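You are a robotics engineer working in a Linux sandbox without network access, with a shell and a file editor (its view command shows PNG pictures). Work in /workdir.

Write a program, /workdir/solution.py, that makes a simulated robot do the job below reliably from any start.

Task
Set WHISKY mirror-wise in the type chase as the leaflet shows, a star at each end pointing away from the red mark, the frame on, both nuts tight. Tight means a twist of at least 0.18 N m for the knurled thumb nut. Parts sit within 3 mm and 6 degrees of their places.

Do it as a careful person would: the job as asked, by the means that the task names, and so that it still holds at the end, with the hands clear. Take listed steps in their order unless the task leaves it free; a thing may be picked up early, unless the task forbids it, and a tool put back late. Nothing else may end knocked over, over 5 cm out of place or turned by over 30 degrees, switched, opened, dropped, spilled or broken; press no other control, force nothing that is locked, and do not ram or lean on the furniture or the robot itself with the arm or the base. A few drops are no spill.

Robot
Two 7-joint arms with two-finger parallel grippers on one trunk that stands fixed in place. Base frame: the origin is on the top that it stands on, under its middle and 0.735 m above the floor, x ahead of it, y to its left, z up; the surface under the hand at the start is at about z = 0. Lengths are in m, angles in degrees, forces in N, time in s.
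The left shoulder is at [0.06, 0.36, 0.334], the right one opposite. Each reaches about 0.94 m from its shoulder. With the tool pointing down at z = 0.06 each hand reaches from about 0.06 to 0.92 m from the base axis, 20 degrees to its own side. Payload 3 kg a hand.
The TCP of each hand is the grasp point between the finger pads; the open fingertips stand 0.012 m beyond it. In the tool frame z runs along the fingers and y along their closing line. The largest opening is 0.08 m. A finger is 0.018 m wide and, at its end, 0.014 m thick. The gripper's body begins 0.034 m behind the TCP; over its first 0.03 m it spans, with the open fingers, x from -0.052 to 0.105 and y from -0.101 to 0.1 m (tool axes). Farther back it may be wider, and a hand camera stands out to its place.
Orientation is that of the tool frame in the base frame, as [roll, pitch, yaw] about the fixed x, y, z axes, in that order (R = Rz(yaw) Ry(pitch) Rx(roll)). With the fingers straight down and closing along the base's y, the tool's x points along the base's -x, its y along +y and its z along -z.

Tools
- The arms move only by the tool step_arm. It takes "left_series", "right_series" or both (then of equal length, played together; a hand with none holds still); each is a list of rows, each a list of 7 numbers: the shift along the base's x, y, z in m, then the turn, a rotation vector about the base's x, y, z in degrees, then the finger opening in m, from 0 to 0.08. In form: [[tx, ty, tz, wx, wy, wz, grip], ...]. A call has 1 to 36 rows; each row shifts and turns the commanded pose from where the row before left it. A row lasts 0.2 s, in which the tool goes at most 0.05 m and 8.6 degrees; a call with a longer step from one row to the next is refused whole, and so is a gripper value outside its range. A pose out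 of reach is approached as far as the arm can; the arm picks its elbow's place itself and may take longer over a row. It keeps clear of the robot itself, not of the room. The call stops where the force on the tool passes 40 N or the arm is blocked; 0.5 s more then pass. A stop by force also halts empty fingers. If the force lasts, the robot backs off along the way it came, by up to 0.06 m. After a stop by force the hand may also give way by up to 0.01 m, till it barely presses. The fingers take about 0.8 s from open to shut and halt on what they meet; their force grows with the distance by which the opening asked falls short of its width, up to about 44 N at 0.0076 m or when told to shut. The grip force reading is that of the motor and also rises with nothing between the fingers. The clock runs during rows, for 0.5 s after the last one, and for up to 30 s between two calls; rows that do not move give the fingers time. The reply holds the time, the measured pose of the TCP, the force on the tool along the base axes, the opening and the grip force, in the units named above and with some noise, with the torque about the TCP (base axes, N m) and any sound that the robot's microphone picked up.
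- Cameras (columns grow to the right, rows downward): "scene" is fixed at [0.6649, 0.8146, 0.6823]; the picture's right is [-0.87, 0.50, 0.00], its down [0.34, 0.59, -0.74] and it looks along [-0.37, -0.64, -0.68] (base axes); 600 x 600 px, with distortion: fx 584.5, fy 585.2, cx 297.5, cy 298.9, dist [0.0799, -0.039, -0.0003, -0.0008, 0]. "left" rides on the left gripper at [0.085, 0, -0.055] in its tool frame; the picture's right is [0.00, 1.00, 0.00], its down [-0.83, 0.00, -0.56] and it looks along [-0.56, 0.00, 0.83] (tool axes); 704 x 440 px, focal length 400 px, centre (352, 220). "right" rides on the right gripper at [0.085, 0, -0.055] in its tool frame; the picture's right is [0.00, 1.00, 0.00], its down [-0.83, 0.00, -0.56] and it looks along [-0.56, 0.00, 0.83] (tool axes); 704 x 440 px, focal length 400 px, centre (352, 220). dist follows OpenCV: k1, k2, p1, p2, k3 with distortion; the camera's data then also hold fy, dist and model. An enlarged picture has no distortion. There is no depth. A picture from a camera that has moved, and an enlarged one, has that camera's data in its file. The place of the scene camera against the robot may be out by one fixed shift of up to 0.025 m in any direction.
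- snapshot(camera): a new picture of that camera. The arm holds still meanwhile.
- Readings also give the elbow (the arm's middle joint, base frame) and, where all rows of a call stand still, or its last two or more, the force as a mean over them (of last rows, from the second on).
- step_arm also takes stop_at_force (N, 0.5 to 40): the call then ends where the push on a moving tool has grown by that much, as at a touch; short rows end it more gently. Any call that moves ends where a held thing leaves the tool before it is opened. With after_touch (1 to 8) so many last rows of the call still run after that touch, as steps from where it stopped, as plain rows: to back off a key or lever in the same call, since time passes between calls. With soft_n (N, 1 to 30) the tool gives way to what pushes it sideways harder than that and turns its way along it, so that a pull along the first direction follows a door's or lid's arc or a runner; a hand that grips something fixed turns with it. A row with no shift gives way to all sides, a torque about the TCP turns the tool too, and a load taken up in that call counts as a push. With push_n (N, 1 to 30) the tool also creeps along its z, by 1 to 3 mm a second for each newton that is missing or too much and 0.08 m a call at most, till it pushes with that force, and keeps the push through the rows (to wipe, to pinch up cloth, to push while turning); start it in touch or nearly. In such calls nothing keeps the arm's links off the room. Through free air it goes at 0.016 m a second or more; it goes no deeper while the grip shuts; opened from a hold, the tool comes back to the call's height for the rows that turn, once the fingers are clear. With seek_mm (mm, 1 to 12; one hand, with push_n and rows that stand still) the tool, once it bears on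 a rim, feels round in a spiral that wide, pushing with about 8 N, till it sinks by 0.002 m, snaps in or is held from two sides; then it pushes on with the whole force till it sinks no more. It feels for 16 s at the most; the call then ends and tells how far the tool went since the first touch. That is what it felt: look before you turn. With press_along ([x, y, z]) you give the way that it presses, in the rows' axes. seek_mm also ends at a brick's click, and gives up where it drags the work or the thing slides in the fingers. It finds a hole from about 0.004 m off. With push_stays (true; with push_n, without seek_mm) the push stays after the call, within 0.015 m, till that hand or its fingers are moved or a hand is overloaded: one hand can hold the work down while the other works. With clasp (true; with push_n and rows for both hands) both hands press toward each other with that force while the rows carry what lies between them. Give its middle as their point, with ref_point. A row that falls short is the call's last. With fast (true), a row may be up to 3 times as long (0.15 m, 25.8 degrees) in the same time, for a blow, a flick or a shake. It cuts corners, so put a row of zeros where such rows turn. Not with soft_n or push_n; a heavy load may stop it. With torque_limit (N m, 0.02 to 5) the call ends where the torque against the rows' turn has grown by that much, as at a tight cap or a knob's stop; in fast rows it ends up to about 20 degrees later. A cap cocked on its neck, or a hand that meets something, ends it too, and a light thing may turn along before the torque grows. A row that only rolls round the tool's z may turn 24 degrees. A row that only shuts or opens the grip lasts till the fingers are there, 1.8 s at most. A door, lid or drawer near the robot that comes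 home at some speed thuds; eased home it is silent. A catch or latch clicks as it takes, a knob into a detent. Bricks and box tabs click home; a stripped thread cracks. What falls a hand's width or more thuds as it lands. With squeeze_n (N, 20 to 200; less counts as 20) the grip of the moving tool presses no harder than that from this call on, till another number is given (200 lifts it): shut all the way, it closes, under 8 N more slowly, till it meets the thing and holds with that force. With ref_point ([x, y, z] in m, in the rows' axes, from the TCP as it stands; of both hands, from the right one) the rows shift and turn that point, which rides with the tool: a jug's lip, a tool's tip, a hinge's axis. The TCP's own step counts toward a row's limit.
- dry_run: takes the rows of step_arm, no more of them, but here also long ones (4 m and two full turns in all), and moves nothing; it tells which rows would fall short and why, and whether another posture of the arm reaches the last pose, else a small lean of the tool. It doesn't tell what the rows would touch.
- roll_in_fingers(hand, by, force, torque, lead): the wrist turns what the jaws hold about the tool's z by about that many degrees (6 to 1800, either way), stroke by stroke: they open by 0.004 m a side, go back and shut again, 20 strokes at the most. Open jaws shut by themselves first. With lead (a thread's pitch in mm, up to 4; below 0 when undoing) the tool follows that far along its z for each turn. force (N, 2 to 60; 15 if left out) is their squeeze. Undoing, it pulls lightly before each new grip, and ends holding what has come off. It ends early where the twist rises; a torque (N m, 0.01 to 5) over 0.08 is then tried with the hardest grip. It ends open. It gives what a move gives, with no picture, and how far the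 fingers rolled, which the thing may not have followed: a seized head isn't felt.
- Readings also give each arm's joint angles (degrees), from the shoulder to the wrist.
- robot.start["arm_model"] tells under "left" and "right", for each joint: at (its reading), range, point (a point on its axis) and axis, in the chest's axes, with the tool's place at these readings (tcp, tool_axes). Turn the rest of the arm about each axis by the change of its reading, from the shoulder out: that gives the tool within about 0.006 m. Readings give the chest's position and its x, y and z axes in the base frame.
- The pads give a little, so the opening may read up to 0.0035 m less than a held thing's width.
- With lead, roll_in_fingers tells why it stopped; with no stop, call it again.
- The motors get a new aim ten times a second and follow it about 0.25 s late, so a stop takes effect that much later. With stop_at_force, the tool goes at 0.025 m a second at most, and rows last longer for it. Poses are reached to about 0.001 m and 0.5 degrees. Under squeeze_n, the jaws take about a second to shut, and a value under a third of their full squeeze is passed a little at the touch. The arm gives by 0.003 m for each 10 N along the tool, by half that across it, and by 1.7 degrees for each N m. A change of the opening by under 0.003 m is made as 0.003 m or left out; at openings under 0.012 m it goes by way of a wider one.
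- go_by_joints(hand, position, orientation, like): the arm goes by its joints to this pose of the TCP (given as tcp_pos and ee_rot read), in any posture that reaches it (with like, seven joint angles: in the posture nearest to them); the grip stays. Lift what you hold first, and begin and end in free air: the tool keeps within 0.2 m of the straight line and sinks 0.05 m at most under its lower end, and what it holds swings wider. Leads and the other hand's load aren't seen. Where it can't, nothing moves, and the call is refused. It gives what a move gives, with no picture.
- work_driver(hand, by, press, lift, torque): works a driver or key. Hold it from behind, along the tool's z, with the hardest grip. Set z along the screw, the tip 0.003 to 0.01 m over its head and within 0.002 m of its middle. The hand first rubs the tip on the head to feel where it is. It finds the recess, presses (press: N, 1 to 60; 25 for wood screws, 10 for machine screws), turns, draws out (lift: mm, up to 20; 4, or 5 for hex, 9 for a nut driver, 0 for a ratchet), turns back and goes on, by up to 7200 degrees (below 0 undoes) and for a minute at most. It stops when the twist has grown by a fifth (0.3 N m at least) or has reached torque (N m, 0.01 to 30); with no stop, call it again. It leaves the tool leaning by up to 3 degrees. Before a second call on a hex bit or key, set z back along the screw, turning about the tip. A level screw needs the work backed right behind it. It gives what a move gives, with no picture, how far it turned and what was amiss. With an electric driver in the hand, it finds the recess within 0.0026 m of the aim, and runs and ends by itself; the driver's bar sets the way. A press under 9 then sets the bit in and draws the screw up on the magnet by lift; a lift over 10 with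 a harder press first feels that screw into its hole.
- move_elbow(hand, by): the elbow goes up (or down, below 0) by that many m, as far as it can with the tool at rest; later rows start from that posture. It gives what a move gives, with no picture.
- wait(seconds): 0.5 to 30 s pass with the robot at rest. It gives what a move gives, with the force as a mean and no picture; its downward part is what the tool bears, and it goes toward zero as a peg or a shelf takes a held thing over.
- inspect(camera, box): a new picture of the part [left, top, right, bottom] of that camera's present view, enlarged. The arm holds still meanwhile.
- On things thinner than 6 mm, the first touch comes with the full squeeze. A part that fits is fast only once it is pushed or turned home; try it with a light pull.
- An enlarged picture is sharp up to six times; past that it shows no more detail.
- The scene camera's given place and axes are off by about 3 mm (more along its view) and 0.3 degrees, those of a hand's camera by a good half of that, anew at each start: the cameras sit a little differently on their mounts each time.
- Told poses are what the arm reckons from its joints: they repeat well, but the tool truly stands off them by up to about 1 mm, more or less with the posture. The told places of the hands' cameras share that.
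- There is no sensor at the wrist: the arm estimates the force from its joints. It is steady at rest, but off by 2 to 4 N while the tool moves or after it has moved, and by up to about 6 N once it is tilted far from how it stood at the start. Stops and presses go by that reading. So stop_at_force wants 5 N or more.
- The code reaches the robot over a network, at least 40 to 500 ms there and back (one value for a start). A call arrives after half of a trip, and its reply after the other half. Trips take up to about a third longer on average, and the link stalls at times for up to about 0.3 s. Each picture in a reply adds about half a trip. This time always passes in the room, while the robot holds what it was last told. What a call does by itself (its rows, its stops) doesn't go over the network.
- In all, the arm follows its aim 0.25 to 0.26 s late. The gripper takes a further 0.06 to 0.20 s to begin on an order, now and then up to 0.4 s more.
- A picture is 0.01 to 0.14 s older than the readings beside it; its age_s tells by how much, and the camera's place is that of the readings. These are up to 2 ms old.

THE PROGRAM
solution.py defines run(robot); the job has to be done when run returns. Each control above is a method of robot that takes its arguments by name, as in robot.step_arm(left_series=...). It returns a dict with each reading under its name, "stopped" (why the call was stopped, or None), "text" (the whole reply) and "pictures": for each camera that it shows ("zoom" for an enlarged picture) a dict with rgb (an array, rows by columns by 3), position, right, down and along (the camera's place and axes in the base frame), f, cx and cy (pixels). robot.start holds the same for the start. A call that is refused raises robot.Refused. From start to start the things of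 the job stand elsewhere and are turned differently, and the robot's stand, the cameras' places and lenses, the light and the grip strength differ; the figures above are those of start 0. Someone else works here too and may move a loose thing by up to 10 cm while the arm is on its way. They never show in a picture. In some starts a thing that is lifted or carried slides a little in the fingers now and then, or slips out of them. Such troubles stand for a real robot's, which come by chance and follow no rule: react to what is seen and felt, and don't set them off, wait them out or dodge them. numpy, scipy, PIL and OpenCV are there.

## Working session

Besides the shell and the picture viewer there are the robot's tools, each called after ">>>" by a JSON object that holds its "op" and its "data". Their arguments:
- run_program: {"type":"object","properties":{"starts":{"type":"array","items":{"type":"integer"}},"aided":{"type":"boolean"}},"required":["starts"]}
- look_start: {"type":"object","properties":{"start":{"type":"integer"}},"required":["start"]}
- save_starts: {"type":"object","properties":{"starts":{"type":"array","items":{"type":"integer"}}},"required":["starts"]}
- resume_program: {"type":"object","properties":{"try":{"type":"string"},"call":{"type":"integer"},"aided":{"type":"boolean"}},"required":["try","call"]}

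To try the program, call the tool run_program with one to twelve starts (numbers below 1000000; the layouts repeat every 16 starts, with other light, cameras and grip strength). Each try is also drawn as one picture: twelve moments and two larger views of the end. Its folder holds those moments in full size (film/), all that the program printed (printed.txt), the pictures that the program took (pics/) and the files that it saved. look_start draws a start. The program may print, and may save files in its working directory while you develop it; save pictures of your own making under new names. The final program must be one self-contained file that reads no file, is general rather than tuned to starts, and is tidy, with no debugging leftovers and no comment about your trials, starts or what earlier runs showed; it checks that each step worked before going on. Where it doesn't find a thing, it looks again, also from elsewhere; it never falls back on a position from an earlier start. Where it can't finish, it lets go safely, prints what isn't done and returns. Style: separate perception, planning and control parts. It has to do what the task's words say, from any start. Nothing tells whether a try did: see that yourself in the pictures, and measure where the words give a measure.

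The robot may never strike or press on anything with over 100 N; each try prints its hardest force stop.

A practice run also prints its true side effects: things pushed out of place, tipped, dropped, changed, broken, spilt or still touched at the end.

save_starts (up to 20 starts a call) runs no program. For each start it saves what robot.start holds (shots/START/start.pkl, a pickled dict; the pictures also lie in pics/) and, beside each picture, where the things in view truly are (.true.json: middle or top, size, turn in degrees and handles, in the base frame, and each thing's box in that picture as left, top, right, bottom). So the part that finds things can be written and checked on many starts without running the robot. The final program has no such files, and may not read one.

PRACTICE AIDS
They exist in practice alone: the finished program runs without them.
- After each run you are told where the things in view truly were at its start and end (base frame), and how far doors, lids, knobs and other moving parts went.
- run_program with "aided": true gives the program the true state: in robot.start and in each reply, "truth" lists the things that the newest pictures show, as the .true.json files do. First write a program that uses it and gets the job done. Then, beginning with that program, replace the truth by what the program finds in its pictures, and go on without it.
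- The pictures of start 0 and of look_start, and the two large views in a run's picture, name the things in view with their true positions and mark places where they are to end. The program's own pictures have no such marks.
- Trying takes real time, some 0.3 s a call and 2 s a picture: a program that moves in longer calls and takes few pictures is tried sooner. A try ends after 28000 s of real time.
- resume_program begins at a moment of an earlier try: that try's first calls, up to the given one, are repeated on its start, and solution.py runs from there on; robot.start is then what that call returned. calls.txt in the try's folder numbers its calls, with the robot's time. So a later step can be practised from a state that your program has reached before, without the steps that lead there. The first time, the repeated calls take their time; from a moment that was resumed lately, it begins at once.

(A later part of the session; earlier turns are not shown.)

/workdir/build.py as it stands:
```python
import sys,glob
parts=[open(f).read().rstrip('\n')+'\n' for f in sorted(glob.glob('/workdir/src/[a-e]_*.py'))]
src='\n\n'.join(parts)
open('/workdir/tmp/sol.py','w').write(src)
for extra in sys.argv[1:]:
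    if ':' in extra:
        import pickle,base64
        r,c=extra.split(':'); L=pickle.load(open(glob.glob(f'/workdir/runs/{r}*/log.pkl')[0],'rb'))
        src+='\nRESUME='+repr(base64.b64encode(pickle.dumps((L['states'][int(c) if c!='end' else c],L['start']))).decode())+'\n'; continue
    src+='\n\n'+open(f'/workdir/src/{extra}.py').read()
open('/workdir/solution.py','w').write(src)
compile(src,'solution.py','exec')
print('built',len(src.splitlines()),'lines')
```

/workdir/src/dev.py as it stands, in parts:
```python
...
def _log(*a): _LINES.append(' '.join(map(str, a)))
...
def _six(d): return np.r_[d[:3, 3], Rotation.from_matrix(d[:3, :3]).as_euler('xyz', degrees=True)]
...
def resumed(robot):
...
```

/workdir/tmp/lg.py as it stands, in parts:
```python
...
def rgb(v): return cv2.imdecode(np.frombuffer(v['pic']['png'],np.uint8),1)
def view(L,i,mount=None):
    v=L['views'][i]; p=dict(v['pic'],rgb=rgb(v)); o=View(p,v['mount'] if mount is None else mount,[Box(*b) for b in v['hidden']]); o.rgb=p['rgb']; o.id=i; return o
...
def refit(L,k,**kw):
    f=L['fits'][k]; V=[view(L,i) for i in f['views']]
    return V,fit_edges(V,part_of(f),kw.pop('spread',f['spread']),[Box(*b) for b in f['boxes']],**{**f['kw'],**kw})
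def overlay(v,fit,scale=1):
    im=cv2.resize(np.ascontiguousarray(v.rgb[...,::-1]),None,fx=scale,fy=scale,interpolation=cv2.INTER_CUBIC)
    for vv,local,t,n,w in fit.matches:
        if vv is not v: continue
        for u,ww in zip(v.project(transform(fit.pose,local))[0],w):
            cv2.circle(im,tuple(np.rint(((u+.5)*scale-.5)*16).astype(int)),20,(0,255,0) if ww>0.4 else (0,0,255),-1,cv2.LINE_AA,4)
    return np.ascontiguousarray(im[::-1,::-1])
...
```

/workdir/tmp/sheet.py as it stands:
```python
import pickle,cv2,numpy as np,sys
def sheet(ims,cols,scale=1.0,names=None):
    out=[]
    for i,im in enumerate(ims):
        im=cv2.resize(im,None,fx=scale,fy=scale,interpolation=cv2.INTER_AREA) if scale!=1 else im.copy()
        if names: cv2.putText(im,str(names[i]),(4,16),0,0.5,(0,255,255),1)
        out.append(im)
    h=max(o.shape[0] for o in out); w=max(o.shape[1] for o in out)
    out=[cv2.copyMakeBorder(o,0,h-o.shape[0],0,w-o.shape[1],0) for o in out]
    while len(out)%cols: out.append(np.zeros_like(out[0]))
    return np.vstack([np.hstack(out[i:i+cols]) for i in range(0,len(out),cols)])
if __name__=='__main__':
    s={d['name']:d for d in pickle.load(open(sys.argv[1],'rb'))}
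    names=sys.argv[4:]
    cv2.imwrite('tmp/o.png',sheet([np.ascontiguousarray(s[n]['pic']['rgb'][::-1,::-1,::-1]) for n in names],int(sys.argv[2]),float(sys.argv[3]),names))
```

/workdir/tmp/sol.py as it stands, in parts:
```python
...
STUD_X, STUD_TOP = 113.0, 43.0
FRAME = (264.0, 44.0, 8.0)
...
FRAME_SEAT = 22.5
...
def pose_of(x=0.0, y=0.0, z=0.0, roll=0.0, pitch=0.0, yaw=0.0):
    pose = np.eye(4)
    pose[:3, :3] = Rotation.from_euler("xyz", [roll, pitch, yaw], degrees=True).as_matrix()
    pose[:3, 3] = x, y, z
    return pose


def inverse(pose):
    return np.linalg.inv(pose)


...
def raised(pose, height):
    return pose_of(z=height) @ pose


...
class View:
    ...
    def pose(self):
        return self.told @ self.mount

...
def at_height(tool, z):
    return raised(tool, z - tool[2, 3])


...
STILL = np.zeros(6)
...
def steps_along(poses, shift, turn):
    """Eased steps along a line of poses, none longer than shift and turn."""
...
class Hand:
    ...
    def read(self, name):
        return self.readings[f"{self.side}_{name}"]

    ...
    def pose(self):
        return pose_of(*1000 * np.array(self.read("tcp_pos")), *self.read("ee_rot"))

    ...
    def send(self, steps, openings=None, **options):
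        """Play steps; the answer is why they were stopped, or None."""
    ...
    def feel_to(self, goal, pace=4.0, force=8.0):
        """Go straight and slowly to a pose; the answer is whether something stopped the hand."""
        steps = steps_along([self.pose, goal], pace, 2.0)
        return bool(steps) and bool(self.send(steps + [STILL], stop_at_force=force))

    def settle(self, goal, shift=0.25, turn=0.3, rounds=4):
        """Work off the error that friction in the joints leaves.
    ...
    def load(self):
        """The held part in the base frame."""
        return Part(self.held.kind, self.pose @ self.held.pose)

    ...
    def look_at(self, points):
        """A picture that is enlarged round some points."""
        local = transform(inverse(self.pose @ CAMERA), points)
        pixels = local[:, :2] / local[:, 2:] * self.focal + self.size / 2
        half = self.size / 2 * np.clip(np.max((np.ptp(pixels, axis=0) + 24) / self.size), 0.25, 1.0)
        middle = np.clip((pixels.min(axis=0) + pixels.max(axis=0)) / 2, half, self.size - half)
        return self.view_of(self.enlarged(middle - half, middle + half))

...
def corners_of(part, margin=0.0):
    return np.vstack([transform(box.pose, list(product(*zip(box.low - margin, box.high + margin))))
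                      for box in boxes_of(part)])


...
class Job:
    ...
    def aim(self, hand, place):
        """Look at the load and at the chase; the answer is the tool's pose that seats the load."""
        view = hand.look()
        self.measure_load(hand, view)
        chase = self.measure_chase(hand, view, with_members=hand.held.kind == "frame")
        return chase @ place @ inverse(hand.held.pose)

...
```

```bash
cd /workdir && cat runs/020_start1/log.txt | cut -c1-520
```

```text
#2 view 0 look<aim<experiment f400
   fit0 nut measure_load<aim<experiment move [ 0.36  0.25 -0.1  -0.   -0.53  0.  ] support [0.84 0.82 0.86 0.53 0.54 0.  ] truth 0.9 1.8 0.3 yaw 12.7 tilt 0
   fit1 chase measure_chase<aim<experiment move [ 0.06  0.15 -0.    0.    0.   -0.02] support [0.66 0.94 0.76 0.76 0.85 0.95] truth 1.5 0.7 -0.0 yaw -0.1 tilt 0
#3 466s l feel_to<experiment<run n5 [377.5 221.7  64.3] h-134.8 p0.5 F[-0.7, -0.1, 1.3] Tz-0.1 w25.4 q[-27, 10, 41, 163, -38, 12, -84] load@chase [113.15   0.05  48.2    0.1   -0.03   0.3 ] 
#4 view 1 look<aim<experiment f400
   fit2 nut measure_load<aim<experiment move [-0.06 -0.13  0.03 -0.   -0.09  0.  ] support [0.73 0.75 0.8  0.49 0.48 0.  ] truth 0.6 1.5 0.2 yaw 12.2 tilt 0
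   fit3 chase measure_chase<aim<experiment move [-0.3  -0.18  0.06  0.   -0.    0.03] support [0.79 0.93 0.77 0.69 0.82 0.95] truth 1.2 0.5 0.1 yaw -0.1 tilt 0
RES held [ -0.3    0.12  16.07 180.     0.62 180.  ]
#5 468s l feel_to<experiment<run n6 [377.9 222.2  60.6] h-135.2 p0.9 F[-0.1, 0.1, 0.1] Tz0.03 w25.4 q[-24, 11, 38, 162, -42, 11, -81] load@chase [112.64  -0.02  44.53   0.2    0.28  -0.13] 
#6 470s l feel_to<experiment<run n13 [377.8 222.7  59. ] h-135.2 p0.9 F[0.1, 0.0, 2.4] Tz0.04 w25.4 q[-23, 12, 36, 162, -43, 11, -80] load@chase [112.36  -0.44  42.93   0.2    0.28  -0.13] stopped in row 4 (left hand): the force on the tool changed by as much as was asked; the commanded pose now lies on the row's line, as far along as the tool got
RES down True clock: 469.8 | left_tcp_pos: [0.3778, 0.2227, 0.059] | left_ee_rot: [179.8, -0.9, 44.8] | left_force: [0.1, 0.0, 2.4] | left_torque: [0.07, -0.08, 0.04] | left_width: 0.0254 | left_gripper_force: 44.1 | left_joint angles: [-23.4, 11.6, 36.5, 161.9, -42.9, 11.1, -80.4] | left_elbow: [0.197, 0.3659, 0.63] | right_tcp_pos: [0.3586, -0.2209, 0.4801] | right_ee_rot: [179.7, -0.1, -155.0] | right_force: [-0.8, 0.8, -0.3] | right_torque: [-0.04, 0
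#7 472s l experiment<run n5 [377.7 222.2  59. ] h-174.9 p0.8 F[1.2, 0.3, 0.7] Tz-0.1 w25.4 q[-32, 14, 43, 161, -49, 12, -116] load@chase [112.89  -0.27  42.93   0.1    0.18 -39.83] 
RES first clock: 471.5 | left_tcp_pos: [0.3777, 0.2222, 0.059] | left_ee_rot: [179.9, -0.8, 5.1] | left_force: [1.2, 0.3, 0.7] | left_torque: [0.02, 0.1, -0.1] | left_width: 0.0254 | left_gripper_force: 44.2 | left_joint angles: [-31.6, 13.5, 43.1, 161.1, -49.4, 12.3, -115.6] | left_elbow: [0.2019, 0.3811, 0.6271] | right_tcp_pos: [0.3586, -0.2208, 0.4801] | right_ee_rot: [179.7, -0.1, -155.0] | right_force: [-0.9, 0.7, -0.2] | right_torque: [-0.04, 
#8 473s l open<experiment<run n1 [377.6 222.2  58.9] h-175.4 p0.8 F[1.4, 0.5, 0.3] Tz-0.11 w36.5 q[-32, 14, 43, 161, -50, 12, -116]  
RES open clock: 472.6 | left_tcp_pos: [0.3776, 0.2222, 0.0589] | left_ee_rot: [179.9, -0.8, 4.6] | left_force: [1.4, 0.5, 0.3] | left_mean force: [1.35, 0.42, 0.37] | left_torque: [-0.06, 0.16, -0.11] | left_width: 0.0365 | left_gripper_force: 0.1 | left_joint angles: [-31.7, 13.5, 43.2, 161.1, -49.5, 12.4, -116.0] | left_elbow: [0.2019, 0.3811, 0.6271] | right_tcp_pos: [0.3586, -0.2209, 0.4801] | right_ee_rot: [179.7, -0.1, -155.0] | right_force: [
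#9 475s l follow<experiment<run n9 [378.  221.9  50. ] h-134.8 p0.2 F[0.2, 2.1, 1.0] Tz0.15 w36.5 q[-20, 14, 33, 161, -46, 11, -78]  
#10 view 2 look<nut_z<experiment f400
   fit4 chase measure_chase<nut_z<experiment move [-0.18  0.09 -0.16  0.   -0.   -0.04] support [0.72 0.88 0.58 0.56 0.63 0.89] truth 1.0 0.6 -0.2 yaw -0.1 tilt 0
   fit5 nut nut_z<experiment<run move [ 0.04 -0.   -4.59  0.54  1.03 -0.  ] support [0.23 0.11 0.23 0.06 0.15 0.  ] truth -23.6 98.5 29.3 yaw -2.1 tilt 180
RES nut [113.04  -0.    29.41   0.54   1.03  -0.  ] [0.23 0.11 0.23 0.06 0.15 0.  ] chase [ 457.93  301.65   -0.16    0.     -0.   -135.11] tcp-stud [-0.09  0.09 50.16] [([0.427, 0.112, 0.007], -49.0, 0), ([0.466, 0.172, 0.007], 47.0, 180)]
#11 479s l experiment<run n4 [377.6 221.9  49.4] h-95.2 p-0.0 F[-0.2, 1.2, -0.5] Tz-0.08 w5.3 q[-12, 13, 26, 162, -37, 9, -45]  
#12 481s l experiment<run n6 [377.4 222.6  49.8] h-175.7 p-0.1 F[-1.2, 3.8, 1.4] Tz-0.06 w5.3 q[-28, 16, 39, 160, -52, 13, -114]  
RES stroke 0 None clock: 480.8 | left_tcp_pos: [0.3774, 0.2226, 0.0498] | left_ee_rot: [-179.6, 0.1, 4.3] | left_force: [-1.2, 3.8, 1.4] | left_torque: [0.0, 0.08, -0.06] | left_width: 0.0053 | left_gripper_force: 22.8 | left_joint angles: [-28.4, 15.7, 39.4, 159.8, -52.4, 13.0, -114.2] | left_elbow: [0.2142, 0.384, 0.6209] | right_tcp_pos: [0.3586, -0.2209, 0.4801] | right_ee_rot: [179.7, -0.1, -155.0] | right_force: [-0.9, 0.7, -0.2] | right_torque: [-0.05
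#13 483s l open<experiment<run n1 [377.4 222.6  49.8] h-175.8 p-0.1 F[0.2, -0.4, 0.3] Tz0.0 w36.2 q[-28, 16, 39, 160, -52, 13, -114]  
#14 486s l experiment<run n6 [377.5 221.3  49.2] h-94.8 p-0.1 F[1.2, -0.3, 0.7] Tz0.04 w5.3 q[-10, 13, 25, 162, -37, 8, -44]  
#15 488s l experiment<run n6 [377.1 222.5  49.3] h-175.2 p0.1 F[-0.6, 3.7, 1.9] Tz-0.22 w5.5 q[-27, 16, 38, 160, -52, 12, -114]  
RES stroke 1 None clock: 488.1 | left_tcp_pos: [0.3771, 0.2225, 0.0493] | left_ee_rot: [-179.6, -0.1, 4.8] | left_force: [-0.6, 3.7, 1.9] | left_torque: [0.21, 0.11, -0.22] | left_width: 0.0055 | left_gripper_force: 18.2 | left_joint angles: [-27.1, 15.5, 38.1, 159.9, -52.4, 12.5, -113.5] | left_elbow: [0.2141, 0.3819, 0.6212] | right_tcp_pos: [0.3586, -0.2209, 0.4801] | right_ee_rot: [179.7, -0.1, -155.0] | right_force: [-1.0, 0.7, -0.2] | right_torque: [-0
#16 489s l open<experiment<run n1 [378.  221.5  49.4] h-174.7 p-0.3 F[0.5, 1.4, 0.3] Tz-0.09 w36.5 q[-28, 16, 39, 160, -51, 13, -114]  
#17 493s l experiment<run n6 [377.9 221.6  49.3] h-95.3 p-0.2 F[0.6, 0.9, -0.7] Tz-0.07 w5.3 q[-10, 12, 25, 162, -36, 8, -46]  
#18 496s l experiment<run n6 [377.2 222.4  49.5] h-175.8 p0.1 F[-1.8, 3.3, 0.8] Tz-0.12 w5.3 q[-27, 15, 38, 160, -52, 12, -114]  
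#19 497s l open<experiment<run n1 [377.2 222.4  49.5] h-175.6 p0.1 F[0.9, -0.2, 0.8] Tz-0.01 w36.2 q[-27, 15, 38, 160, -52, 12, -114]  
#20 502s l experiment<run n6 [377.6 221.6  49.5] h-95.0 p-0.3 F[0.0, 0.0, -0.9] Tz-0.2 w5.3 q[-10, 12, 25, 162, -35, 9, -46]  
#21 503s l experiment<run n6 [377.3 221.6  49.6] h-109.0 p-0.2 F[1.0, -0.6, 1.4] Tz0.03 w5.5 q[-13, 13, 27, 162, -38, 9, -58]  stopped in row 3 (left hand): the torque grew by the amount asked; the commanded pose is now the measured one
RES stroke 3 stopped in row 3 (left hand): the torque grew by the amount asked; the commanded pose is now the measured one clock: 502.8 | left_tcp_pos: [0.3773, 0.2216, 0.0496] | left_ee_rot: [-179.8, 0.2, 71.0] | left_force: [1.0, -0.6, 1.4] | left_torque: [0.09, 0.13, 0.03] | left_width: 0.0055 | left_gripper_force: 23.0 | left_joint angles: [-13.2, 12.8, 26.9, 161.6, -38.2, 9.1, -58.0] | left_elbow: [0.2059, 0.3559, 0.6261] | right_tcp_pos: [0.3586, -0.2209, 0.4801] | right_ee_rot: [179.7, -0.1, -155.0] | right_
#22 504s l open<experiment<run n1 [377.3 221.6  49.5] h-109.0 p-0.2 F[1.1, -0.5, 1.4] Tz0.03 w36.5 q[-13, 13, 27, 162, -38, 9, -58]  
#23 506s l experiment<run n4 [377.6 222.   49.6] h-135.1 p-0.0 F[0.0, 0.4, 1.2] Tz-0.1 w36.5 q[-18, 14, 31, 161, -44, 10, -80]  
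#24 view 3 look<nut_z<experiment f400
   fit6 chase measure_chase<nut_z<experiment move [ 0.3   0.04 -0.13  0.   -0.   -0.01] support [0.72 0.89 0.59 0.59 0.63 0.9 ] truth 0.6 1.3 -0.1 yaw -0.1 tilt 0
   fit7 nut nut_z<experiment<run move [ 0.17  0.4  -4.87 -0.99  1.45 -0.  ] support [0.25 0.13 0.25 0.07 0.17 0.  ] truth -24.1 98.1 29.0 yaw -2.1 tilt 180
RES nut [113.17   0.4   29.13  -0.99   1.45  -0.  ] [0.25 0.13 0.25 0.07 0.17 0.  ] chase [ 457.74  301.41   -0.13    0.     -0.   -135.12] tcp-stud [-0.18 -0.28 49.73] [([0.427, 0.112, 0.007], -49.0, 0), ([0.466, 0.172, 0.007], 47.0, 180)]
fitted star [75.65  0.   11.    0.    0.    0.  ]
fitted W [49.45  0.   11.    0.    0.    0.  ]
fitted H [22.45  0.   11.    0.    0.    0.  ]
fitted I [ 3.05  0.   11.    0.    0.    0.  ]
fitted S [-12.55   0.    11.     0.     0.     0.  ]
fitted K [-31.9   0.   11.    0.    0.    0. ]
fitted Y [-52.75   0.    11.     0.     0.     0.  ]
fitted star [-74.35   0.    11.     0.     0.     0.  ]
fitted frame [ 0.3  0.3 22.5  0.   0.   0. ]
real time 39 cpu 1
```

View /workdir/runs/020_start1/film.png

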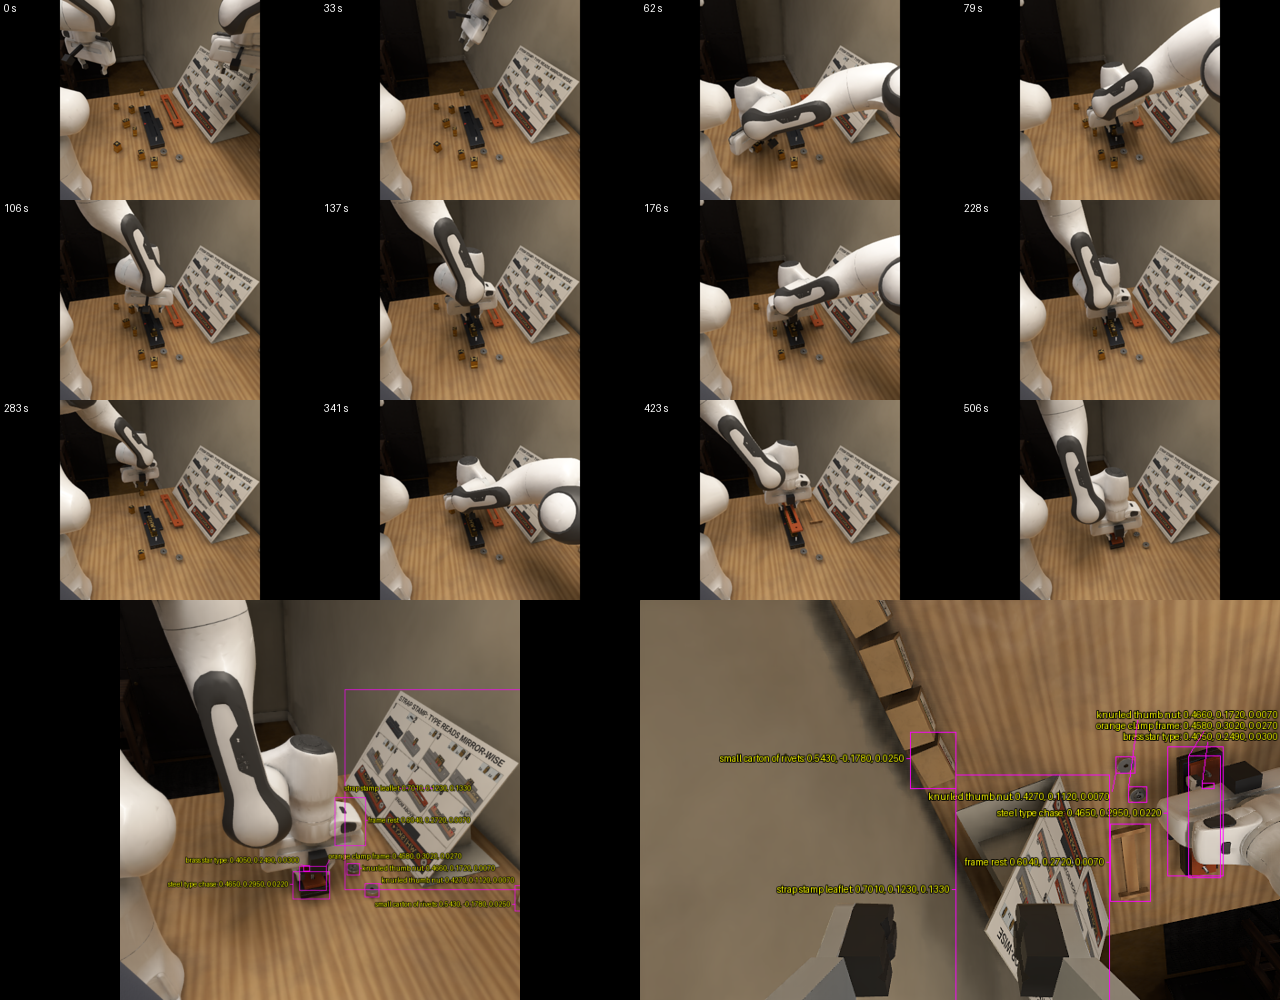

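```bash
cd /workdir && cat > src/x1.py <<'EOF'
def experiment(robot):
    job=resumed(robot); hand=job.hands['left']; S=job.scene
    place = pose_of(STUD_X, 0, FRAME_SEAT + FRAME[2])
    tool = job.aim(hand, place)
    over = STUD_TOP - place[2, 3] + 1.5
    hand.feel_to(raised(tool, over + 4), 4.0)
    tool = job.aim(hand, place)
    hand.look_at(corners_of(hand.load(),15))
    for dx,dy in [(0,0),(1,0),(-1,0),(0,1),(0,-1),(2,0),(-2,0),(0,2),(0,-2),(1,1),(-1,1),(1,-1),(-1,-1),(0,0)]:
        t=pose_of(*S.chase.pose[:3,:3]@(dx,dy,0))@tool
        hand.feel_to(raised(t, over), 2.0, 20)
        hand.settle(raised(t, over), 0.2, 1.0, 5)
        p0=_six(inverse(S.chase.pose)@hand.load().pose)
        r=hand.feel_to(raised(t, 3), 1.0, 7.0)
        p=_six(inverse(S.chase.pose)@hand.load().pose)
        _log('RES',dx,dy,p0[:3]-(STUD_X,0,0),p[:3]-(STUD_X,0,0),r,hand.read('force'))
        hand.send(steps_along([hand.pose,at_height(hand.pose,61)],3,2)+[STILL])
    tool = job.aim(hand, place)
EOF
python3 build.py dev 019:end x1
```

```text
built 1598 lines
```

>>> {"op": "resume_program", "data": {"try": "019_start1", "call": 273, "aided": true}}

```text
start 1: the program ran to its end; ended at 603 s after 92 calls; force stops 0; side effects: stamp nut1 is still touched; picture: runs/021_start1/film.png
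truly, at the start (base frame, m): steel type chase middle [0.466, 0.295, 0.022], turned -135.0 degrees; brass star type middle [0.276, 0.34, 0.019], turned -99.0 degrees; brass letter y type middle [0.29, 0.236, 0.019], turned -129.0 degrees; brass letter k type middle [0.66, 0.487, 0.019], turned -132.0 degrees; brass letter s type middle [0.381, 0.332, 0.019], turned 126.0 degrees; brass letter i type middle [0.485, 0.523, 0.019], turned 15.0 degrees; brass letter h type middle [0.285, 0.177, 0.019], turned -56.0 degrees; brass letter w type middle [0.405, 0.398, 0.019], turned -29.0 degrees; brass star type middle [0.5, 0.438, 0.019], turned 162.0 degrees; orange clamp frame middle [0.604, 0.272, 0.018], turned -136.0 degrees; knurled thumb nut middle [0.352, 0.174, 0.007], turned -46.0 degrees; knurled thumb nut middle [0.356, 0.109, 0.007], turned -162.0 degrees; strap stamp leaflet middle [0.701, 0.123, 0.133], turned -131.0 degrees; small carton of rivets middle [0.543, -0.178, 0.025], turned -131.0 degrees; small carton of burrs middle [0.488, -0.234, 0.033], turned -136.0 degrees; frame rest middle [0.604, 0.272, 0.007], turned -136.0 degrees
truly, at the end (base frame, m): steel type chase middle [0.465, 0.295, 0.022], turned -135.0 degrees; brass star type middle [0.404, 0.25, 0.03], turned -135.0 degrees; brass letter h type middle [0.441, 0.287, 0.03], turned 45.0 degrees; brass letter w type middle [0.422, 0.268, 0.03], turned -135.0 degrees; orange clamp frame middle [0.457, 0.302, 0.027], turned 45.0 degrees; knurled thumb nut middle [0.352, 0.174, 0.007], turned -46.0 degrees; knurled thumb nut middle [0.378, 0.223, 0.051], turned -179.0 degrees; frame rest middle [0.604, 0.272, 0.007], turned -136.0 degrees; strap stamp leaflet middle [0.701, 0.123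, 0.133], turned -131.0 degrees; small carton of rivets middle [0.543, -0.178, 0.025], turned -131.0 degrees
```

```bash
cd /workdir && grep -E 'RES|fit[0-9]' runs/021_start1/log.txt | cut -c1-220; cat tmp/lg.py | head -60
```

```text
   fit0 nut measure_load<aim<experiment move [-0.04  0.23 -0.28 -0.   -0.55  0.  ] support [0.83 0.81 0.85 0.53 0.54 0.  ] truth 0.7 1.6 0.3 yaw 12.7 tilt 0
   fit1 chase measure_chase<aim<experiment move [-0.21  0.11  0.01  0.    0.   -0.02] support [0.64 0.93 0.74 0.75 0.83 0.94] truth 1.2 0.6 0.0 yaw -0.1 tilt 0
   fit2 nut measure_load<aim<experiment move [ 0.34 -0.11  0.25 -0.   -0.08 -0.  ] support [0.74 0.76 0.8  0.49 0.48 0.  ] truth 0.6 1.7 0.6 yaw 12.2 tilt 0
   fit3 chase measure_chase<aim<experiment move [-0.04 -0.17  0.17  0.   -0.    0.03] support [0.81 0.93 0.78 0.7  0.84 0.96] truth 1.2 0.5 0.2 yaw -0.1 tilt 0
RES 0 0 [-0.21  0.15 44.37] [-0.28  0.06 42.97] True [-0.1, -0.4, -0.7]
RES 1 0 [ 0.68 -0.11 44.87] [ 1.03 -0.64 36.77] True [0.3, 0.3, 0.8]
RES -1 0 [-0.65 -0.34 44.67] [-0.75  0.01 43.47] True [-1.7, 0.3, 1.1]
RES 0 1 [-0.06  0.62 44.47] [-0.06  0.48 43.47] True [1.7, -0.6, -0.6]
RES 0 -1 [ 0.34 -0.9  44.37] [ 0.41 -1.4  42.87] True [0.1, 0.2, 3.0]
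RES 2 0 [ 2.28 -0.72 44.67] [ 2.07  0.48 43.27] True [0.8, -0.2, 1.8]
RES -2 0 [-1.89  0.34 44.47] [-2.18  0.05 43.47] True [-1.4, 1.1, 0.3]
RES 0 2 [ 0.01  2.11 44.37] [-0.27  1.96 43.37] True [0.7, 0.1, 0.7]
RES 0 -2 [ 0.16 -2.28 44.87] [-0.26 -2.42 43.47] True [-0.1, -0.2, 1.9]
RES 1 1 [ 0.86  1.12 44.37] [ 0.58  0.83 43.47] True [0.5, 1.0, -0.1]
RES -1 1 [-0.98  0.83 44.47] [-1.33  0.59 43.17] True [0.6, -0.1, 1.7]
RES 1 -1 [ 0.94 -0.79 44.57] [ 1.15 -1.74 36.87] True [0.7, 0.8, 3.1]
RES -1 -1 [-1.28 -1.12 44.97] [-1.07 -0.77 43.27] True [-0.8, 0.9, 1.5]
RES 0 0 [ 0.19 -0.41 44.37] [ 0.45  0.68 43.47] True [0.4, 1.6, 1.9]
   fit4 nut measure_load<aim<experiment move [-0.21  0.33 -0.39 -0.   -0.61 -0.  ] support [0.8  0.81 0.85 0.52 0.53 0.  ] truth 0.2 1.4 0.4 yaw 13.9 tilt 0
   fit5 chase measure_chase<aim<experiment move [-0.05 -0.69 -0.17  0.   -0.   -0.38] support [0.81 0.93 0.78 0.67 0.88 0.95] truth 0.4 0.5 -0.2 yaw -0.4 tilt 0
import sys,pickle,glob; sys.path.insert(0,'/workdir/tmp')
import sol
from sol import *
from sheet import sheet
np.set_printoptions(precision=2,suppress=True,linewidth=200)
def load(run):
    f=glob.glob(f'/workdir/runs/{run}*/log.pkl')[0]; return pickle.load(open(f,'rb'))
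def rgb(v): return cv2.imdecode(np.frombuffer(v['pic']['png'],np.uint8),1)
def view(L,i,mount=None):
    v=L['views'][i]; p=dict(v['pic'],rgb=rgb(v)); o=View(p,v['mount'] if mount is None else mount,[Box(*b) for b in v['hidden']]); o.rgb=p['rgb']; o.id=i; return o
def six(d): return np.r_[d[:3,3],Rotation.from_matrix(d[:3,:3]).as_euler('xyz',degrees=True)]
def part_of(f,key='pose'):
    p=Part(f['kind'],f[key])
    if f.get('members'): p.members=[Part(*m) for m in f['members']]
    return p
def refit(L,k,**kw):
    f=L['fits'][k]; V=[view(L,i) for i in f['views']]
    return V,fit_edges(V,part_of(f),kw.pop('spread',f['spread']),[Box(*b) for b in f['boxes']],**{**f['kw'],**kw})
def overlay(v,fit,scale=1):
    im=cv2.resize(np.ascontiguousarray(v.rgb[...,::-1]),None,fx=scale,fy=scale,interpolation=cv2.INTER_CUBIC)
    for vv,local,t,n,w in fit.matches:
        if vv is not v: continue
        for u,ww in zip(v.project(transform(fit.pose,local))[0],w):
            cv2.circle(im,tuple(np.rint(((u+.5)*scale-.5)*16).astype(int)),20,(0,255,0) if ww>0.4 else (0,0,255),-1,cv2.LINE_AA,4)
    return np.ascontiguousarray(im[::-1,::-1])
def tname(t):
    n=t['name']
    if 'star' in n and 'type' in n: return 'star'
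    if 'letter' in n: return n.split()[2].upper()
    for k in('rest','chase','frame','nut','leaflet'):
        if k in n: return k
def tpose(t):
    k=tname(t); p=pose_of(t['centre'][0]*1e3,t['centre'][1]*1e3,t['foot_top_z'][0]*1e3,yaw=t['yaw'])
    return p@pose_of(y={'chase':-11,'leaflet':-96.5}.get(k,0))
if __name__=='__main__':
    L=load(sys.argv[1]); ims=[]; names=[]
    for a in sys.argv[4:]:
        if a[0]=='v': ims.append(np.ascontiguousarray(rgb(L['views'][int(a[1:])])[::-1,::-1,::-1]))
        else:
            V,f=refit(L,int(a)); ims.append(overlay(V[0],f)); print(a,six(inverse(L['fits'][int(a)]['pose'])@f.pose),f.support)
        names.append(a)
    cv2.imwrite('/workdir/tmp/o.png',sheet(ims,int(sys.argv[2]),float(sys.argv[3]),names))
```

```bash
cd /workdir && cat > tmp/q.py <<'EOF'
from lg import *
L=load('021')
ims=[]
for k in (0,1,2,3):
    V,f=refit(L,k); ims.append(overlay(V[0],f,2))
v=view(L,2); ims.append(cv2.resize(np.ascontiguousarray(v.rgb[::-1,::-1,::-1]),None,fx=2,fy=2))
cv2.imwrite('o.png',np.vstack([ims[3],ims[4]]))
EOF
cd tmp && python3 q.py
```

```text
(no output)
```

View /workdir/tmp/o.png

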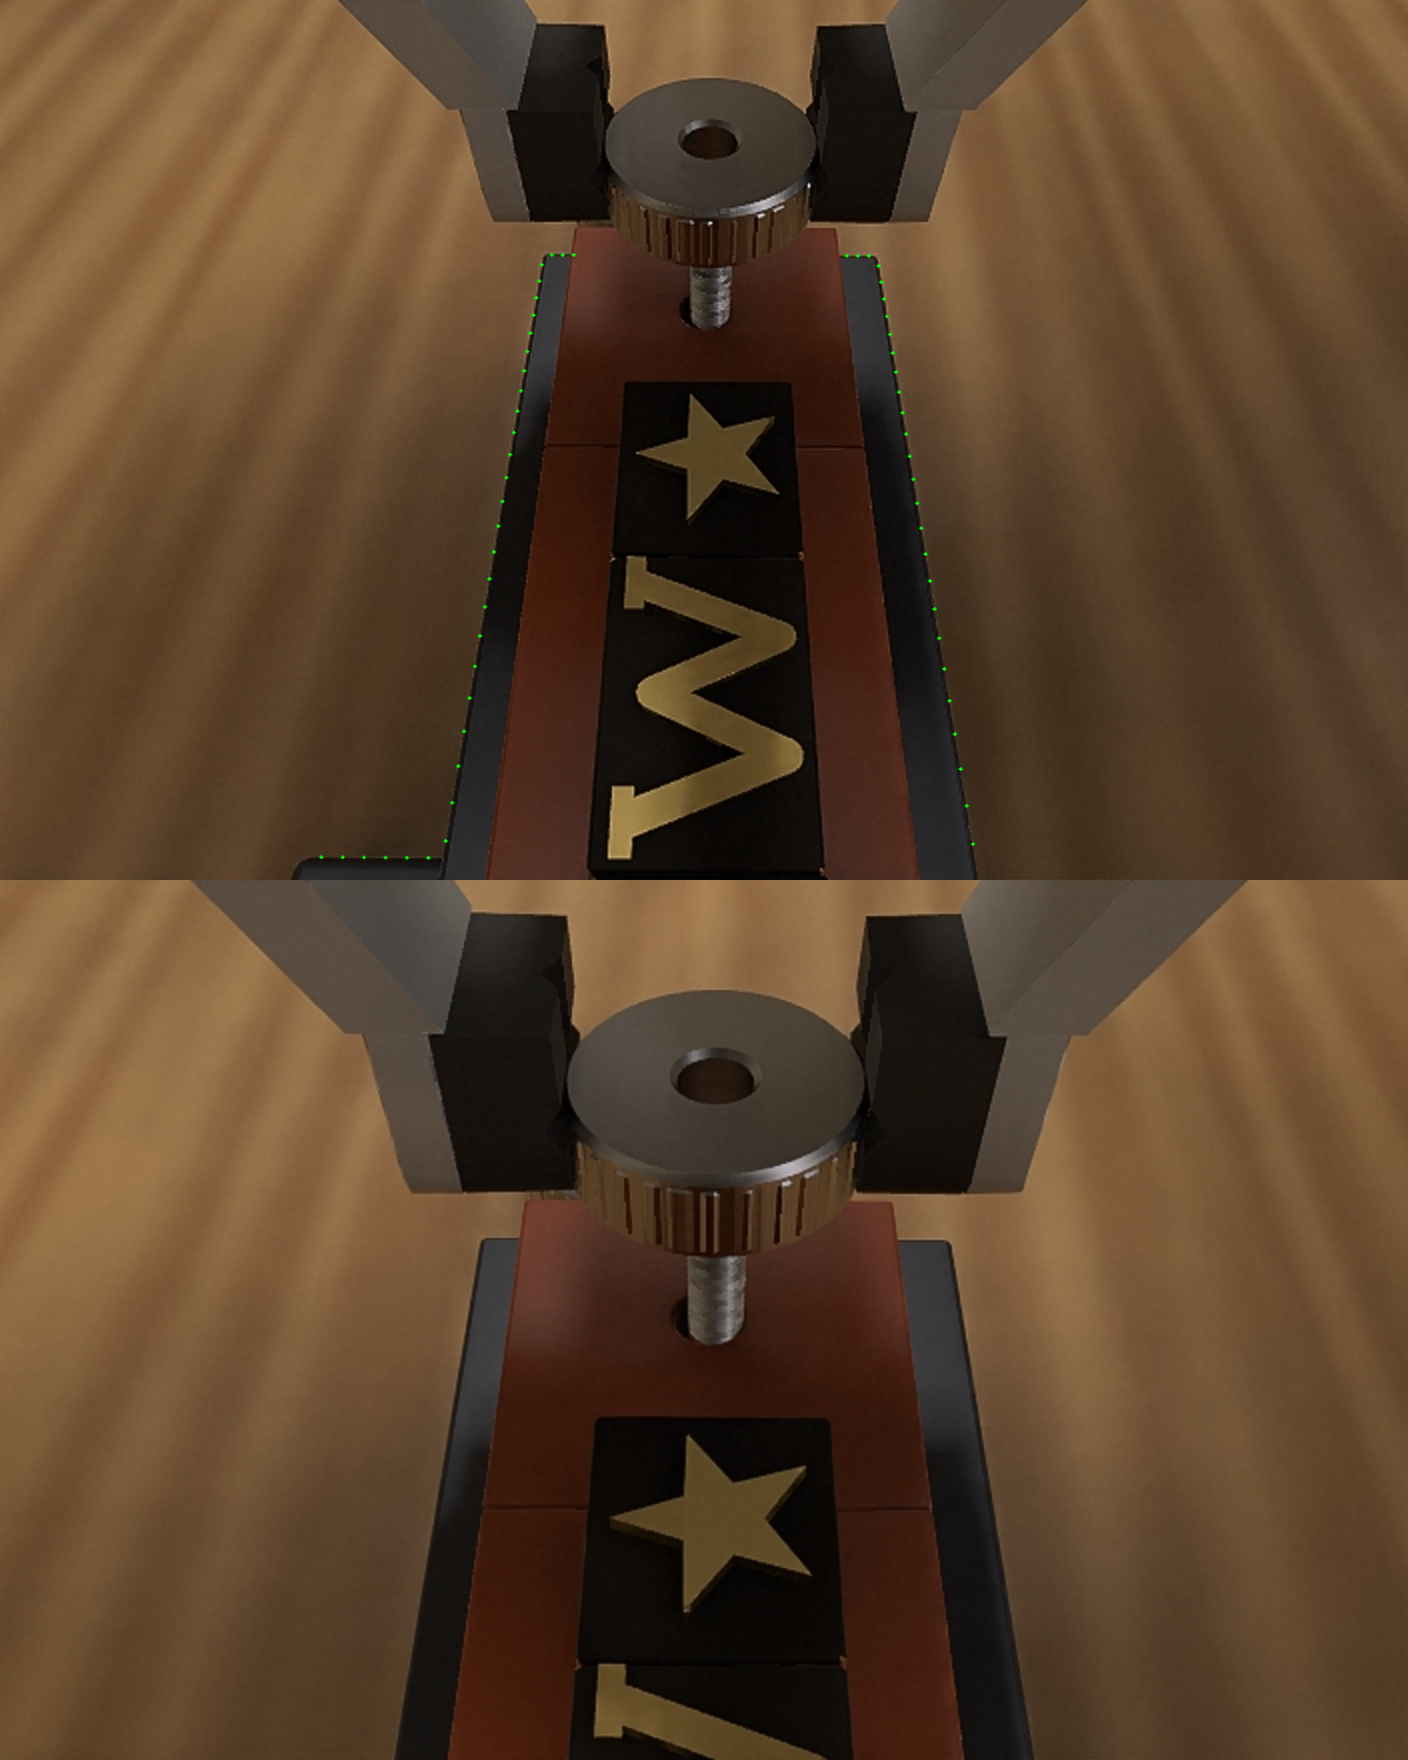

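```bash
cd /workdir && cat > src/x1.py <<'EOF'
def experiment(robot):
    job=resumed(robot); hand=job.hands['left']; S=job.scene
    place = pose_of(STUD_X, 0, FRAME_SEAT + FRAME[2])
    over = STUD_TOP - place[2, 3] + 1.5
    tool = job.aim(hand, place)
    for dx,dy in [(0,0),(-1,0),(0,1.5),(2.5,0),(0,-1.5),(-1,1),(0,0),(0.9,0),(0.9,0)]:
        hand.send(steps_along([hand.pose,raised(tool,over+14)],6,2)+[STILL])
        tool = job.aim(hand, place)
        t=pose_of(*S.chase.pose[:3,:3]@(dx,dy,0))@tool
        hand.feel_to(raised(t, over), 4.0, 20)
        hand.settle(raised(t, over), 0.25, 1.0, 3)
        p0=_six(inverse(S.chase.pose)@hand.load().pose)
        r=hand.feel_to(raised(t, 3), 1.0, 6.0)
        p1=_six(inverse(S.chase.pose)@hand.load().pose); t0=hand.readings['clock']; r2=None
        if p1[2]>40:
            r2=hand.send([STILL]*3,push_n=6,seek_mm=3); _log('RES',hand.readings['text'].split('|')[-1][-500:].replace('\n',' | '))
        p=_six(inverse(S.chase.pose)@hand.load().pose)
        _log('RES',dx,dy,p0[:3]-(STUD_X,0,0),p1[:3]-(STUD_X,0,0),p[:3]-(STUD_X,0,0),r2,hand.read('force'),round(hand.readings['clock']-t0,1))
        hand.send(steps_along([hand.pose,at_height(hand.pose,61)],3,2)+[STILL])
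    tool = job.aim(hand, place)
EOF
python3 build.py dev 019:end x1
```

```text
built 1600 lines
```

>>> {"op": "resume_program", "data": {"try": "019_start1", "call": 273, "aided": true}}

```text
start 1: the program ran to its end; ended at 585 s after 70 calls; force stops 0; side effects: stamp nut1 is still touched; picture: runs/022_start1/film.png
truly, at the start (base frame, m): steel type chase middle [0.466, 0.295, 0.022], turned -135.0 degrees; brass star type middle [0.276, 0.34, 0.019], turned -99.0 degrees; brass letter y type middle [0.29, 0.236, 0.019], turned -129.0 degrees; brass letter k type middle [0.66, 0.487, 0.019], turned -132.0 degrees; brass letter s type middle [0.381, 0.332, 0.019], turned 126.0 degrees; brass letter i type middle [0.485, 0.523, 0.019], turned 15.0 degrees; brass letter h type middle [0.285, 0.177, 0.019], turned -56.0 degrees; brass letter w type middle [0.405, 0.398, 0.019], turned -29.0 degrees; brass star type middle [0.5, 0.438, 0.019], turned 162.0 degrees; orange clamp frame middle [0.604, 0.272, 0.018], turned -136.0 degrees; knurled thumb nut middle [0.352, 0.174, 0.007], turned -46.0 degrees; knurled thumb nut middle [0.356, 0.109, 0.007], turned -162.0 degrees; strap stamp leaflet middle [0.701, 0.123, 0.133], turned -131.0 degrees; small carton of rivets middle [0.543, -0.178, 0.025], turned -131.0 degrees; small carton of burrs middle [0.488, -0.234, 0.033], turned -136.0 degrees; frame rest middle [0.604, 0.272, 0.007], turned -136.0 degrees
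truly, at the end (base frame, m): steel type chase middle [0.462, 0.297, 0.022], turned -137.0 degrees; brass star type middle [0.4, 0.253, 0.03], turned -137.0 degrees; brass letter h type middle [0.438, 0.289, 0.03], turned 44.0 degrees; brass letter w type middle [0.419, 0.271, 0.03], turned -137.0 degrees; brass star type middle [0.509, 0.356, 0.03], turned -136.0 degrees; orange clamp frame middle [0.455, 0.304, 0.027], turned 44.0 degrees; knurled thumb nut middle [0.352, 0.174, 0.007], turned -46.0 degrees; knurled thumb nut middle [0.373, 0.227, 0.051], turned 179.0 degrees; frame rest middle [0.604, 0.272, 0.007], turned -136.0 degrees; strap stamp leaflet middle [0.701, 0.123, 0.133], turned -131.0 degrees; small carton of rivets middle [0.543, -0.178, 0.025], turned -131.0 degrees
```

```bash
cd /workdir && grep -E 'RES|fit[0-9]|PRINT|Error' runs/022_start1/log.txt | cut -c1-520
```

```text
   fit0 nut measure_load<aim<experiment move [-0.04  0.23 -0.28 -0.   -0.55  0.  ] support [0.83 0.81 0.85 0.53 0.54 0.  ] truth 0.7 1.6 0.3 yaw 12.7 tilt 0
   fit1 chase measure_chase<aim<experiment move [-0.21  0.11  0.01  0.    0.   -0.02] support [0.64 0.93 0.74 0.75 0.83 0.94] truth 1.2 0.6 0.0 yaw -0.1 tilt 0
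   fit2 nut measure_load<aim<experiment move [ 0.44 -0.05  0.32 -0.   -0.01 -0.  ] support [0.81 0.81 0.85 0.52 0.52 0.  ] truth 1.1 1.6 0.2 yaw 12.2 tilt 0
   fit3 chase measure_chase<aim<experiment move [ 0.03 -0.14  0.22  0.   -0.    0.04] support [0.8  0.92 0.78 0.75 0.88 0.94] truth 1.2 0.5 0.2 yaw -0.1 tilt 0
RES right_width: 0.0336 | right_gripper_force: 0.0 | right_joint angles: [2.5, -43.2, 15.2, 134.1, 10.6, 88.3, -11.7] | right_elbow: [-0.099, -0.345, 0.6192] | left joints allow a turn about the tool's z of: [150.0, -280.0] | the left tool went since the first touch: [0.0, -0.0001, 0.0] | chest position: [0.0, -0.0001, 0.334] | chest axes: [[1.0, 0.0, 0.0], [0.0, 1.0, 0.0], [0.0, 0.0, 1.0]] | stopped in row 3 (left hand): it sank and bears again, or is held from two sides; the commanded pose is now the measured one
RES 0 0 [ 0.11 -0.32 45.03] [ 0.46 -0.25 42.13] [ 0.9  -0.15 36.63] stopped in row 3 (left hand): it sank and bears again, or is held from two sides; the commanded pose is now the measured one [0.7, -0.8, 1.7] 5.5
   fit4 nut measure_load<aim<experiment move [ 0.19  0.13 -0.7   0.   -0.19  0.  ] support [0.82 0.83 0.86 0.54 0.54 0.  ] truth 0.5 1.5 0.1 yaw 12.8 tilt 0
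   fit5 chase measure_chase<aim<experiment move [ 0.18 -0.47 -0.06  0.   -0.   -0.19] support [0.74 0.92 0.77 0.76 0.88 0.94] truth 0.7 0.7 -0.1 yaw -0.3 tilt 0
RES dth: 0.0336 | right_gripper_force: 0.0 | right_joint angles: [2.5, -43.2, 15.2, 134.1, 10.6, 88.3, -11.7] | right_elbow: [-0.099, -0.345, 0.6192] | left joints allow a turn about the tool's z of: [150.0, -280.0] | the left tool went since the first touch: [-0.0014, -0.0014, -0.0064] | chest position: [0.0, -0.0001, 0.334] | chest axes: [[1.0, 0.0, 0.0], [0.0, 1.0, 0.0], [0.0, 0.0, 1.0]] | stopped in row 3 (left hand): it sank and bears again, or is held from two sides; the commanded pose is now the measured one
RES -1 0 [-1.06 -0.31 44.43] [-1.5  -0.49 42.53] [ 0.83 -0.55 36.23] stopped in row 3 (left hand): it sank and bears again, or is held from two sides; the commanded pose is now the measured one [-0.8, 1.3, 3.4] 4.1
   fit6 nut measure_load<aim<experiment move [ 0.17  0.07  0.23 -0.   -0.41  0.  ] support [0.83 0.85 0.86 0.55 0.55 0.  ] truth 0.2 1.9 -0.1 yaw 13.9 tilt 0
   fit7 chase measure_chase<aim<experiment move [-0.23 -0.04  0.17  0.   -0.   -0.13] support [0.77 0.92 0.75 0.76 0.82 0.94] truth 0.5 0.7 0.2 yaw -0.4 tilt 0
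RES idth: 0.0336 | right_gripper_force: 0.0 | right_joint angles: [2.5, -43.2, 15.2, 134.1, 10.6, 88.3, -11.7] | right_elbow: [-0.099, -0.345, 0.6192] | left joints allow a turn about the tool's z of: [150.0, -280.0] | the left tool went since the first touch: [-0.0019, 0.0007, -0.0064] | chest position: [0.0, -0.0001, 0.334] | chest axes: [[1.0, 0.0, 0.0], [0.0, 1.0, 0.0], [0.0, 0.0, 1.0]] | stopped in row 3 (left hand): it sank and bears again, or is held from two sides; the commanded pose is now the measured one
RES 0 1.5 [ 0.14  1.85 44.46] [ 0.07  1.5  42.96] [ 1.08 -0.31 36.56] stopped in row 3 (left hand): it sank and bears again, or is held from two sides; the commanded pose is now the measured one [1.4, 1.0, 1.3] 3.9
   fit8 nut measure_load<aim<experiment move [-0.01  0.09 -0.2   0.   -0.34 -0.  ] support [0.83 0.83 0.86 0.55 0.55 0.  ] truth 0.4 1.7 -0.2 yaw 13.7 tilt 0
   fit9 chase measure_chase<aim<experiment move [ 0.06 -0.23  0.23  0.   -0.   -0.03] support [0.78 0.92 0.73 0.76 0.82 0.94] truth 0.5 0.5 0.2 yaw -0.4 tilt 0
RES 2.5 0 [ 2.21 -0.16 44.46] [ 1.39 -0.39 36.46] [ 1.39 -0.39 36.46] None [0.4, -0.6, 1.0] 0.0
   fit10 nut measure_load<aim<experiment move [-0.3  -0.29 -0.59  0.   -0.31 -0.  ] support [0.83 0.79 0.85 0.51 0.55 0.  ] truth 0.5 1.2 -0.6 yaw 13.5 tilt 0
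   fit11 chase measure_chase<aim<experiment move [ 0.15 -1.06 -0.11  0.   -0.   -0.44] support [0.72 0.92 0.73 0.74 0.82 0.94] truth 0.9 0.8 -0.1 yaw 0.1 tilt 0
RES dth: 0.0336 | right_gripper_force: 0.1 | right_joint angles: [2.5, -43.2, 15.2, 134.1, 10.6, 88.3, -11.7] | right_elbow: [-0.099, -0.345, 0.6192] | left joints allow a turn about the tool's z of: [150.0, -280.0] | the left tool went since the first touch: [-0.0005, -0.0014, -0.0065] | chest position: [0.0, -0.0001, 0.334] | chest axes: [[1.0, 0.0, 0.0], [0.0, 1.0, 0.0], [0.0, 0.0, 1.0]] | stopped in row 3 (left hand): it sank and bears again, or is held from two sides; the commanded pose is now the measured one
RES 0 -1.5 [-0.29 -1.77 44.67] [-0.15 -1.91 42.77] [ 1.18 -1.22 36.17] stopped in row 3 (left hand): it sank and bears again, or is held from two sides; the commanded pose is now the measured one [2.0, 0.9, 2.4] 4.5
   fit12 nut measure_load<aim<experiment move [ 0.15  0.14  0.11 -0.   -0.55  0.  ] support [0.83 0.8  0.85 0.51 0.57 0.  ] truth 0.7 1.7 -0.1 yaw 14.1 tilt 0
   fit13 chase measure_chase<aim<experiment move [ 0.08 -0.57  0.07  0.   -0.   -0.24] support [0.76 0.92 0.75 0.75 0.85 0.94] truth 0.2 0.9 0.1 yaw -0.1 tilt 0
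RES dth: 0.0336 | right_gripper_force: 0.0 | right_joint angles: [2.5, -43.2, 15.2, 134.1, 10.6, 88.3, -11.7] | right_elbow: [-0.099, -0.345, 0.6192] | left joints allow a turn about the tool's z of: [150.0, -280.0] | the left tool went since the first touch: [-0.0025, -0.0003, -0.0066] | chest position: [0.0, -0.0001, 0.334] | chest axes: [[1.0, 0.0, 0.0], [0.0, 1.0, 0.0], [0.0, 0.0, 1.0]] | stopped in row 3 (left hand): it sank and bears again, or is held from two sides; the commanded pose is now the measured one
RES -1 1 [-1.04  1.34 44.98] [-1.05  1.51 42.88] [ 1.03 -0.07 36.18] stopped in row 3 (left hand): it sank and bears again, or is held from two sides; the commanded pose is now the measured one [-0.8, 1.7, 2.8] 3.9
   fit14 nut measure_load<aim<experiment move [ 0.38  0.17  0.09 -0.   -0.37  0.  ] support [0.83 0.79 0.85 0.51 0.56 0.  ] truth 1.0 1.6 -0.2 yaw 14.1 tilt 0
   fit15 chase measure_chase<aim<experiment move [ 0.24 -0.37  0.11  0.   -0.   -0.19] support [0.76 0.92 0.77 0.75 0.87 0.94] truth 0.5 0.6 0.1 yaw -0.3 tilt 0
RES 0 0 [ 0.05  0.25 44.67] [ 0.77 -0.19 36.47] [ 0.77 -0.19 36.47] None [-2.0, -2.4, -1.2] 0.0
   fit16 nut measure_load<aim<experiment move [ 0.02 -0.12 -0.49 -0.   -0.06 -0.  ] support [0.81 0.76 0.83 0.49 0.54 0.  ] truth 0.6 1.9 -0.8 yaw 14.7 tilt 0
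   fit17 chase measure_chase<aim<experiment move [-0.12 -0.14 -0.25 -0.    0.   -0.1 ] support [0.77 0.92 0.75 0.76 0.85 0.94] truth 0.3 0.4 -0.2 yaw -0.4 tilt 0
RES 0.9 0 [ 0.61  0.05 43.98] [ 1.01 -0.66 36.18] [ 1.01 -0.66 36.18] None [-0.4, -0.4, 2.1] 0.0
   fit18 nut measure_load<aim<experiment move [-0.03 -0.14  0.21  0.   -0.29  0.  ] support [0.84 0.8  0.85 0.51 0.58 0.  ] truth 1.3 1.6 0.2 yaw 14.6 tilt 1
   fit19 chase measure_chase<aim<experiment move [ 0.02 -0.46  0.09  0.   -0.   -0.09] support [0.78 0.92 0.79 0.78 0.89 0.94] truth 1.1 0.7 0.1 yaw -0.5 tilt 0
RES 0.9 0 [ 1.13 -0.12 44.59] [ 0.72 -0.87 36.59] [ 0.72 -0.87 36.59] None [0.1, 0.7, 3.2] 0.0
   fit20 nut measure_load<aim<experiment move [-0.06  0.08 -0.2  -0.   -0.32  0.  ] support [0.82 0.75 0.85 0.49 0.58 0.  ] truth 0.7 1.6 0.2 yaw 14.6 tilt 0
   fit21 chase measure_chase<aim<experiment move [ 0.03 -0.23  0.15  0.   -0.   -0.19] support [0.84 0.92 0.76 0.68 0.87 0.95] truth 0.5 1.2 0.2 yaw 0.3 tilt 0
```

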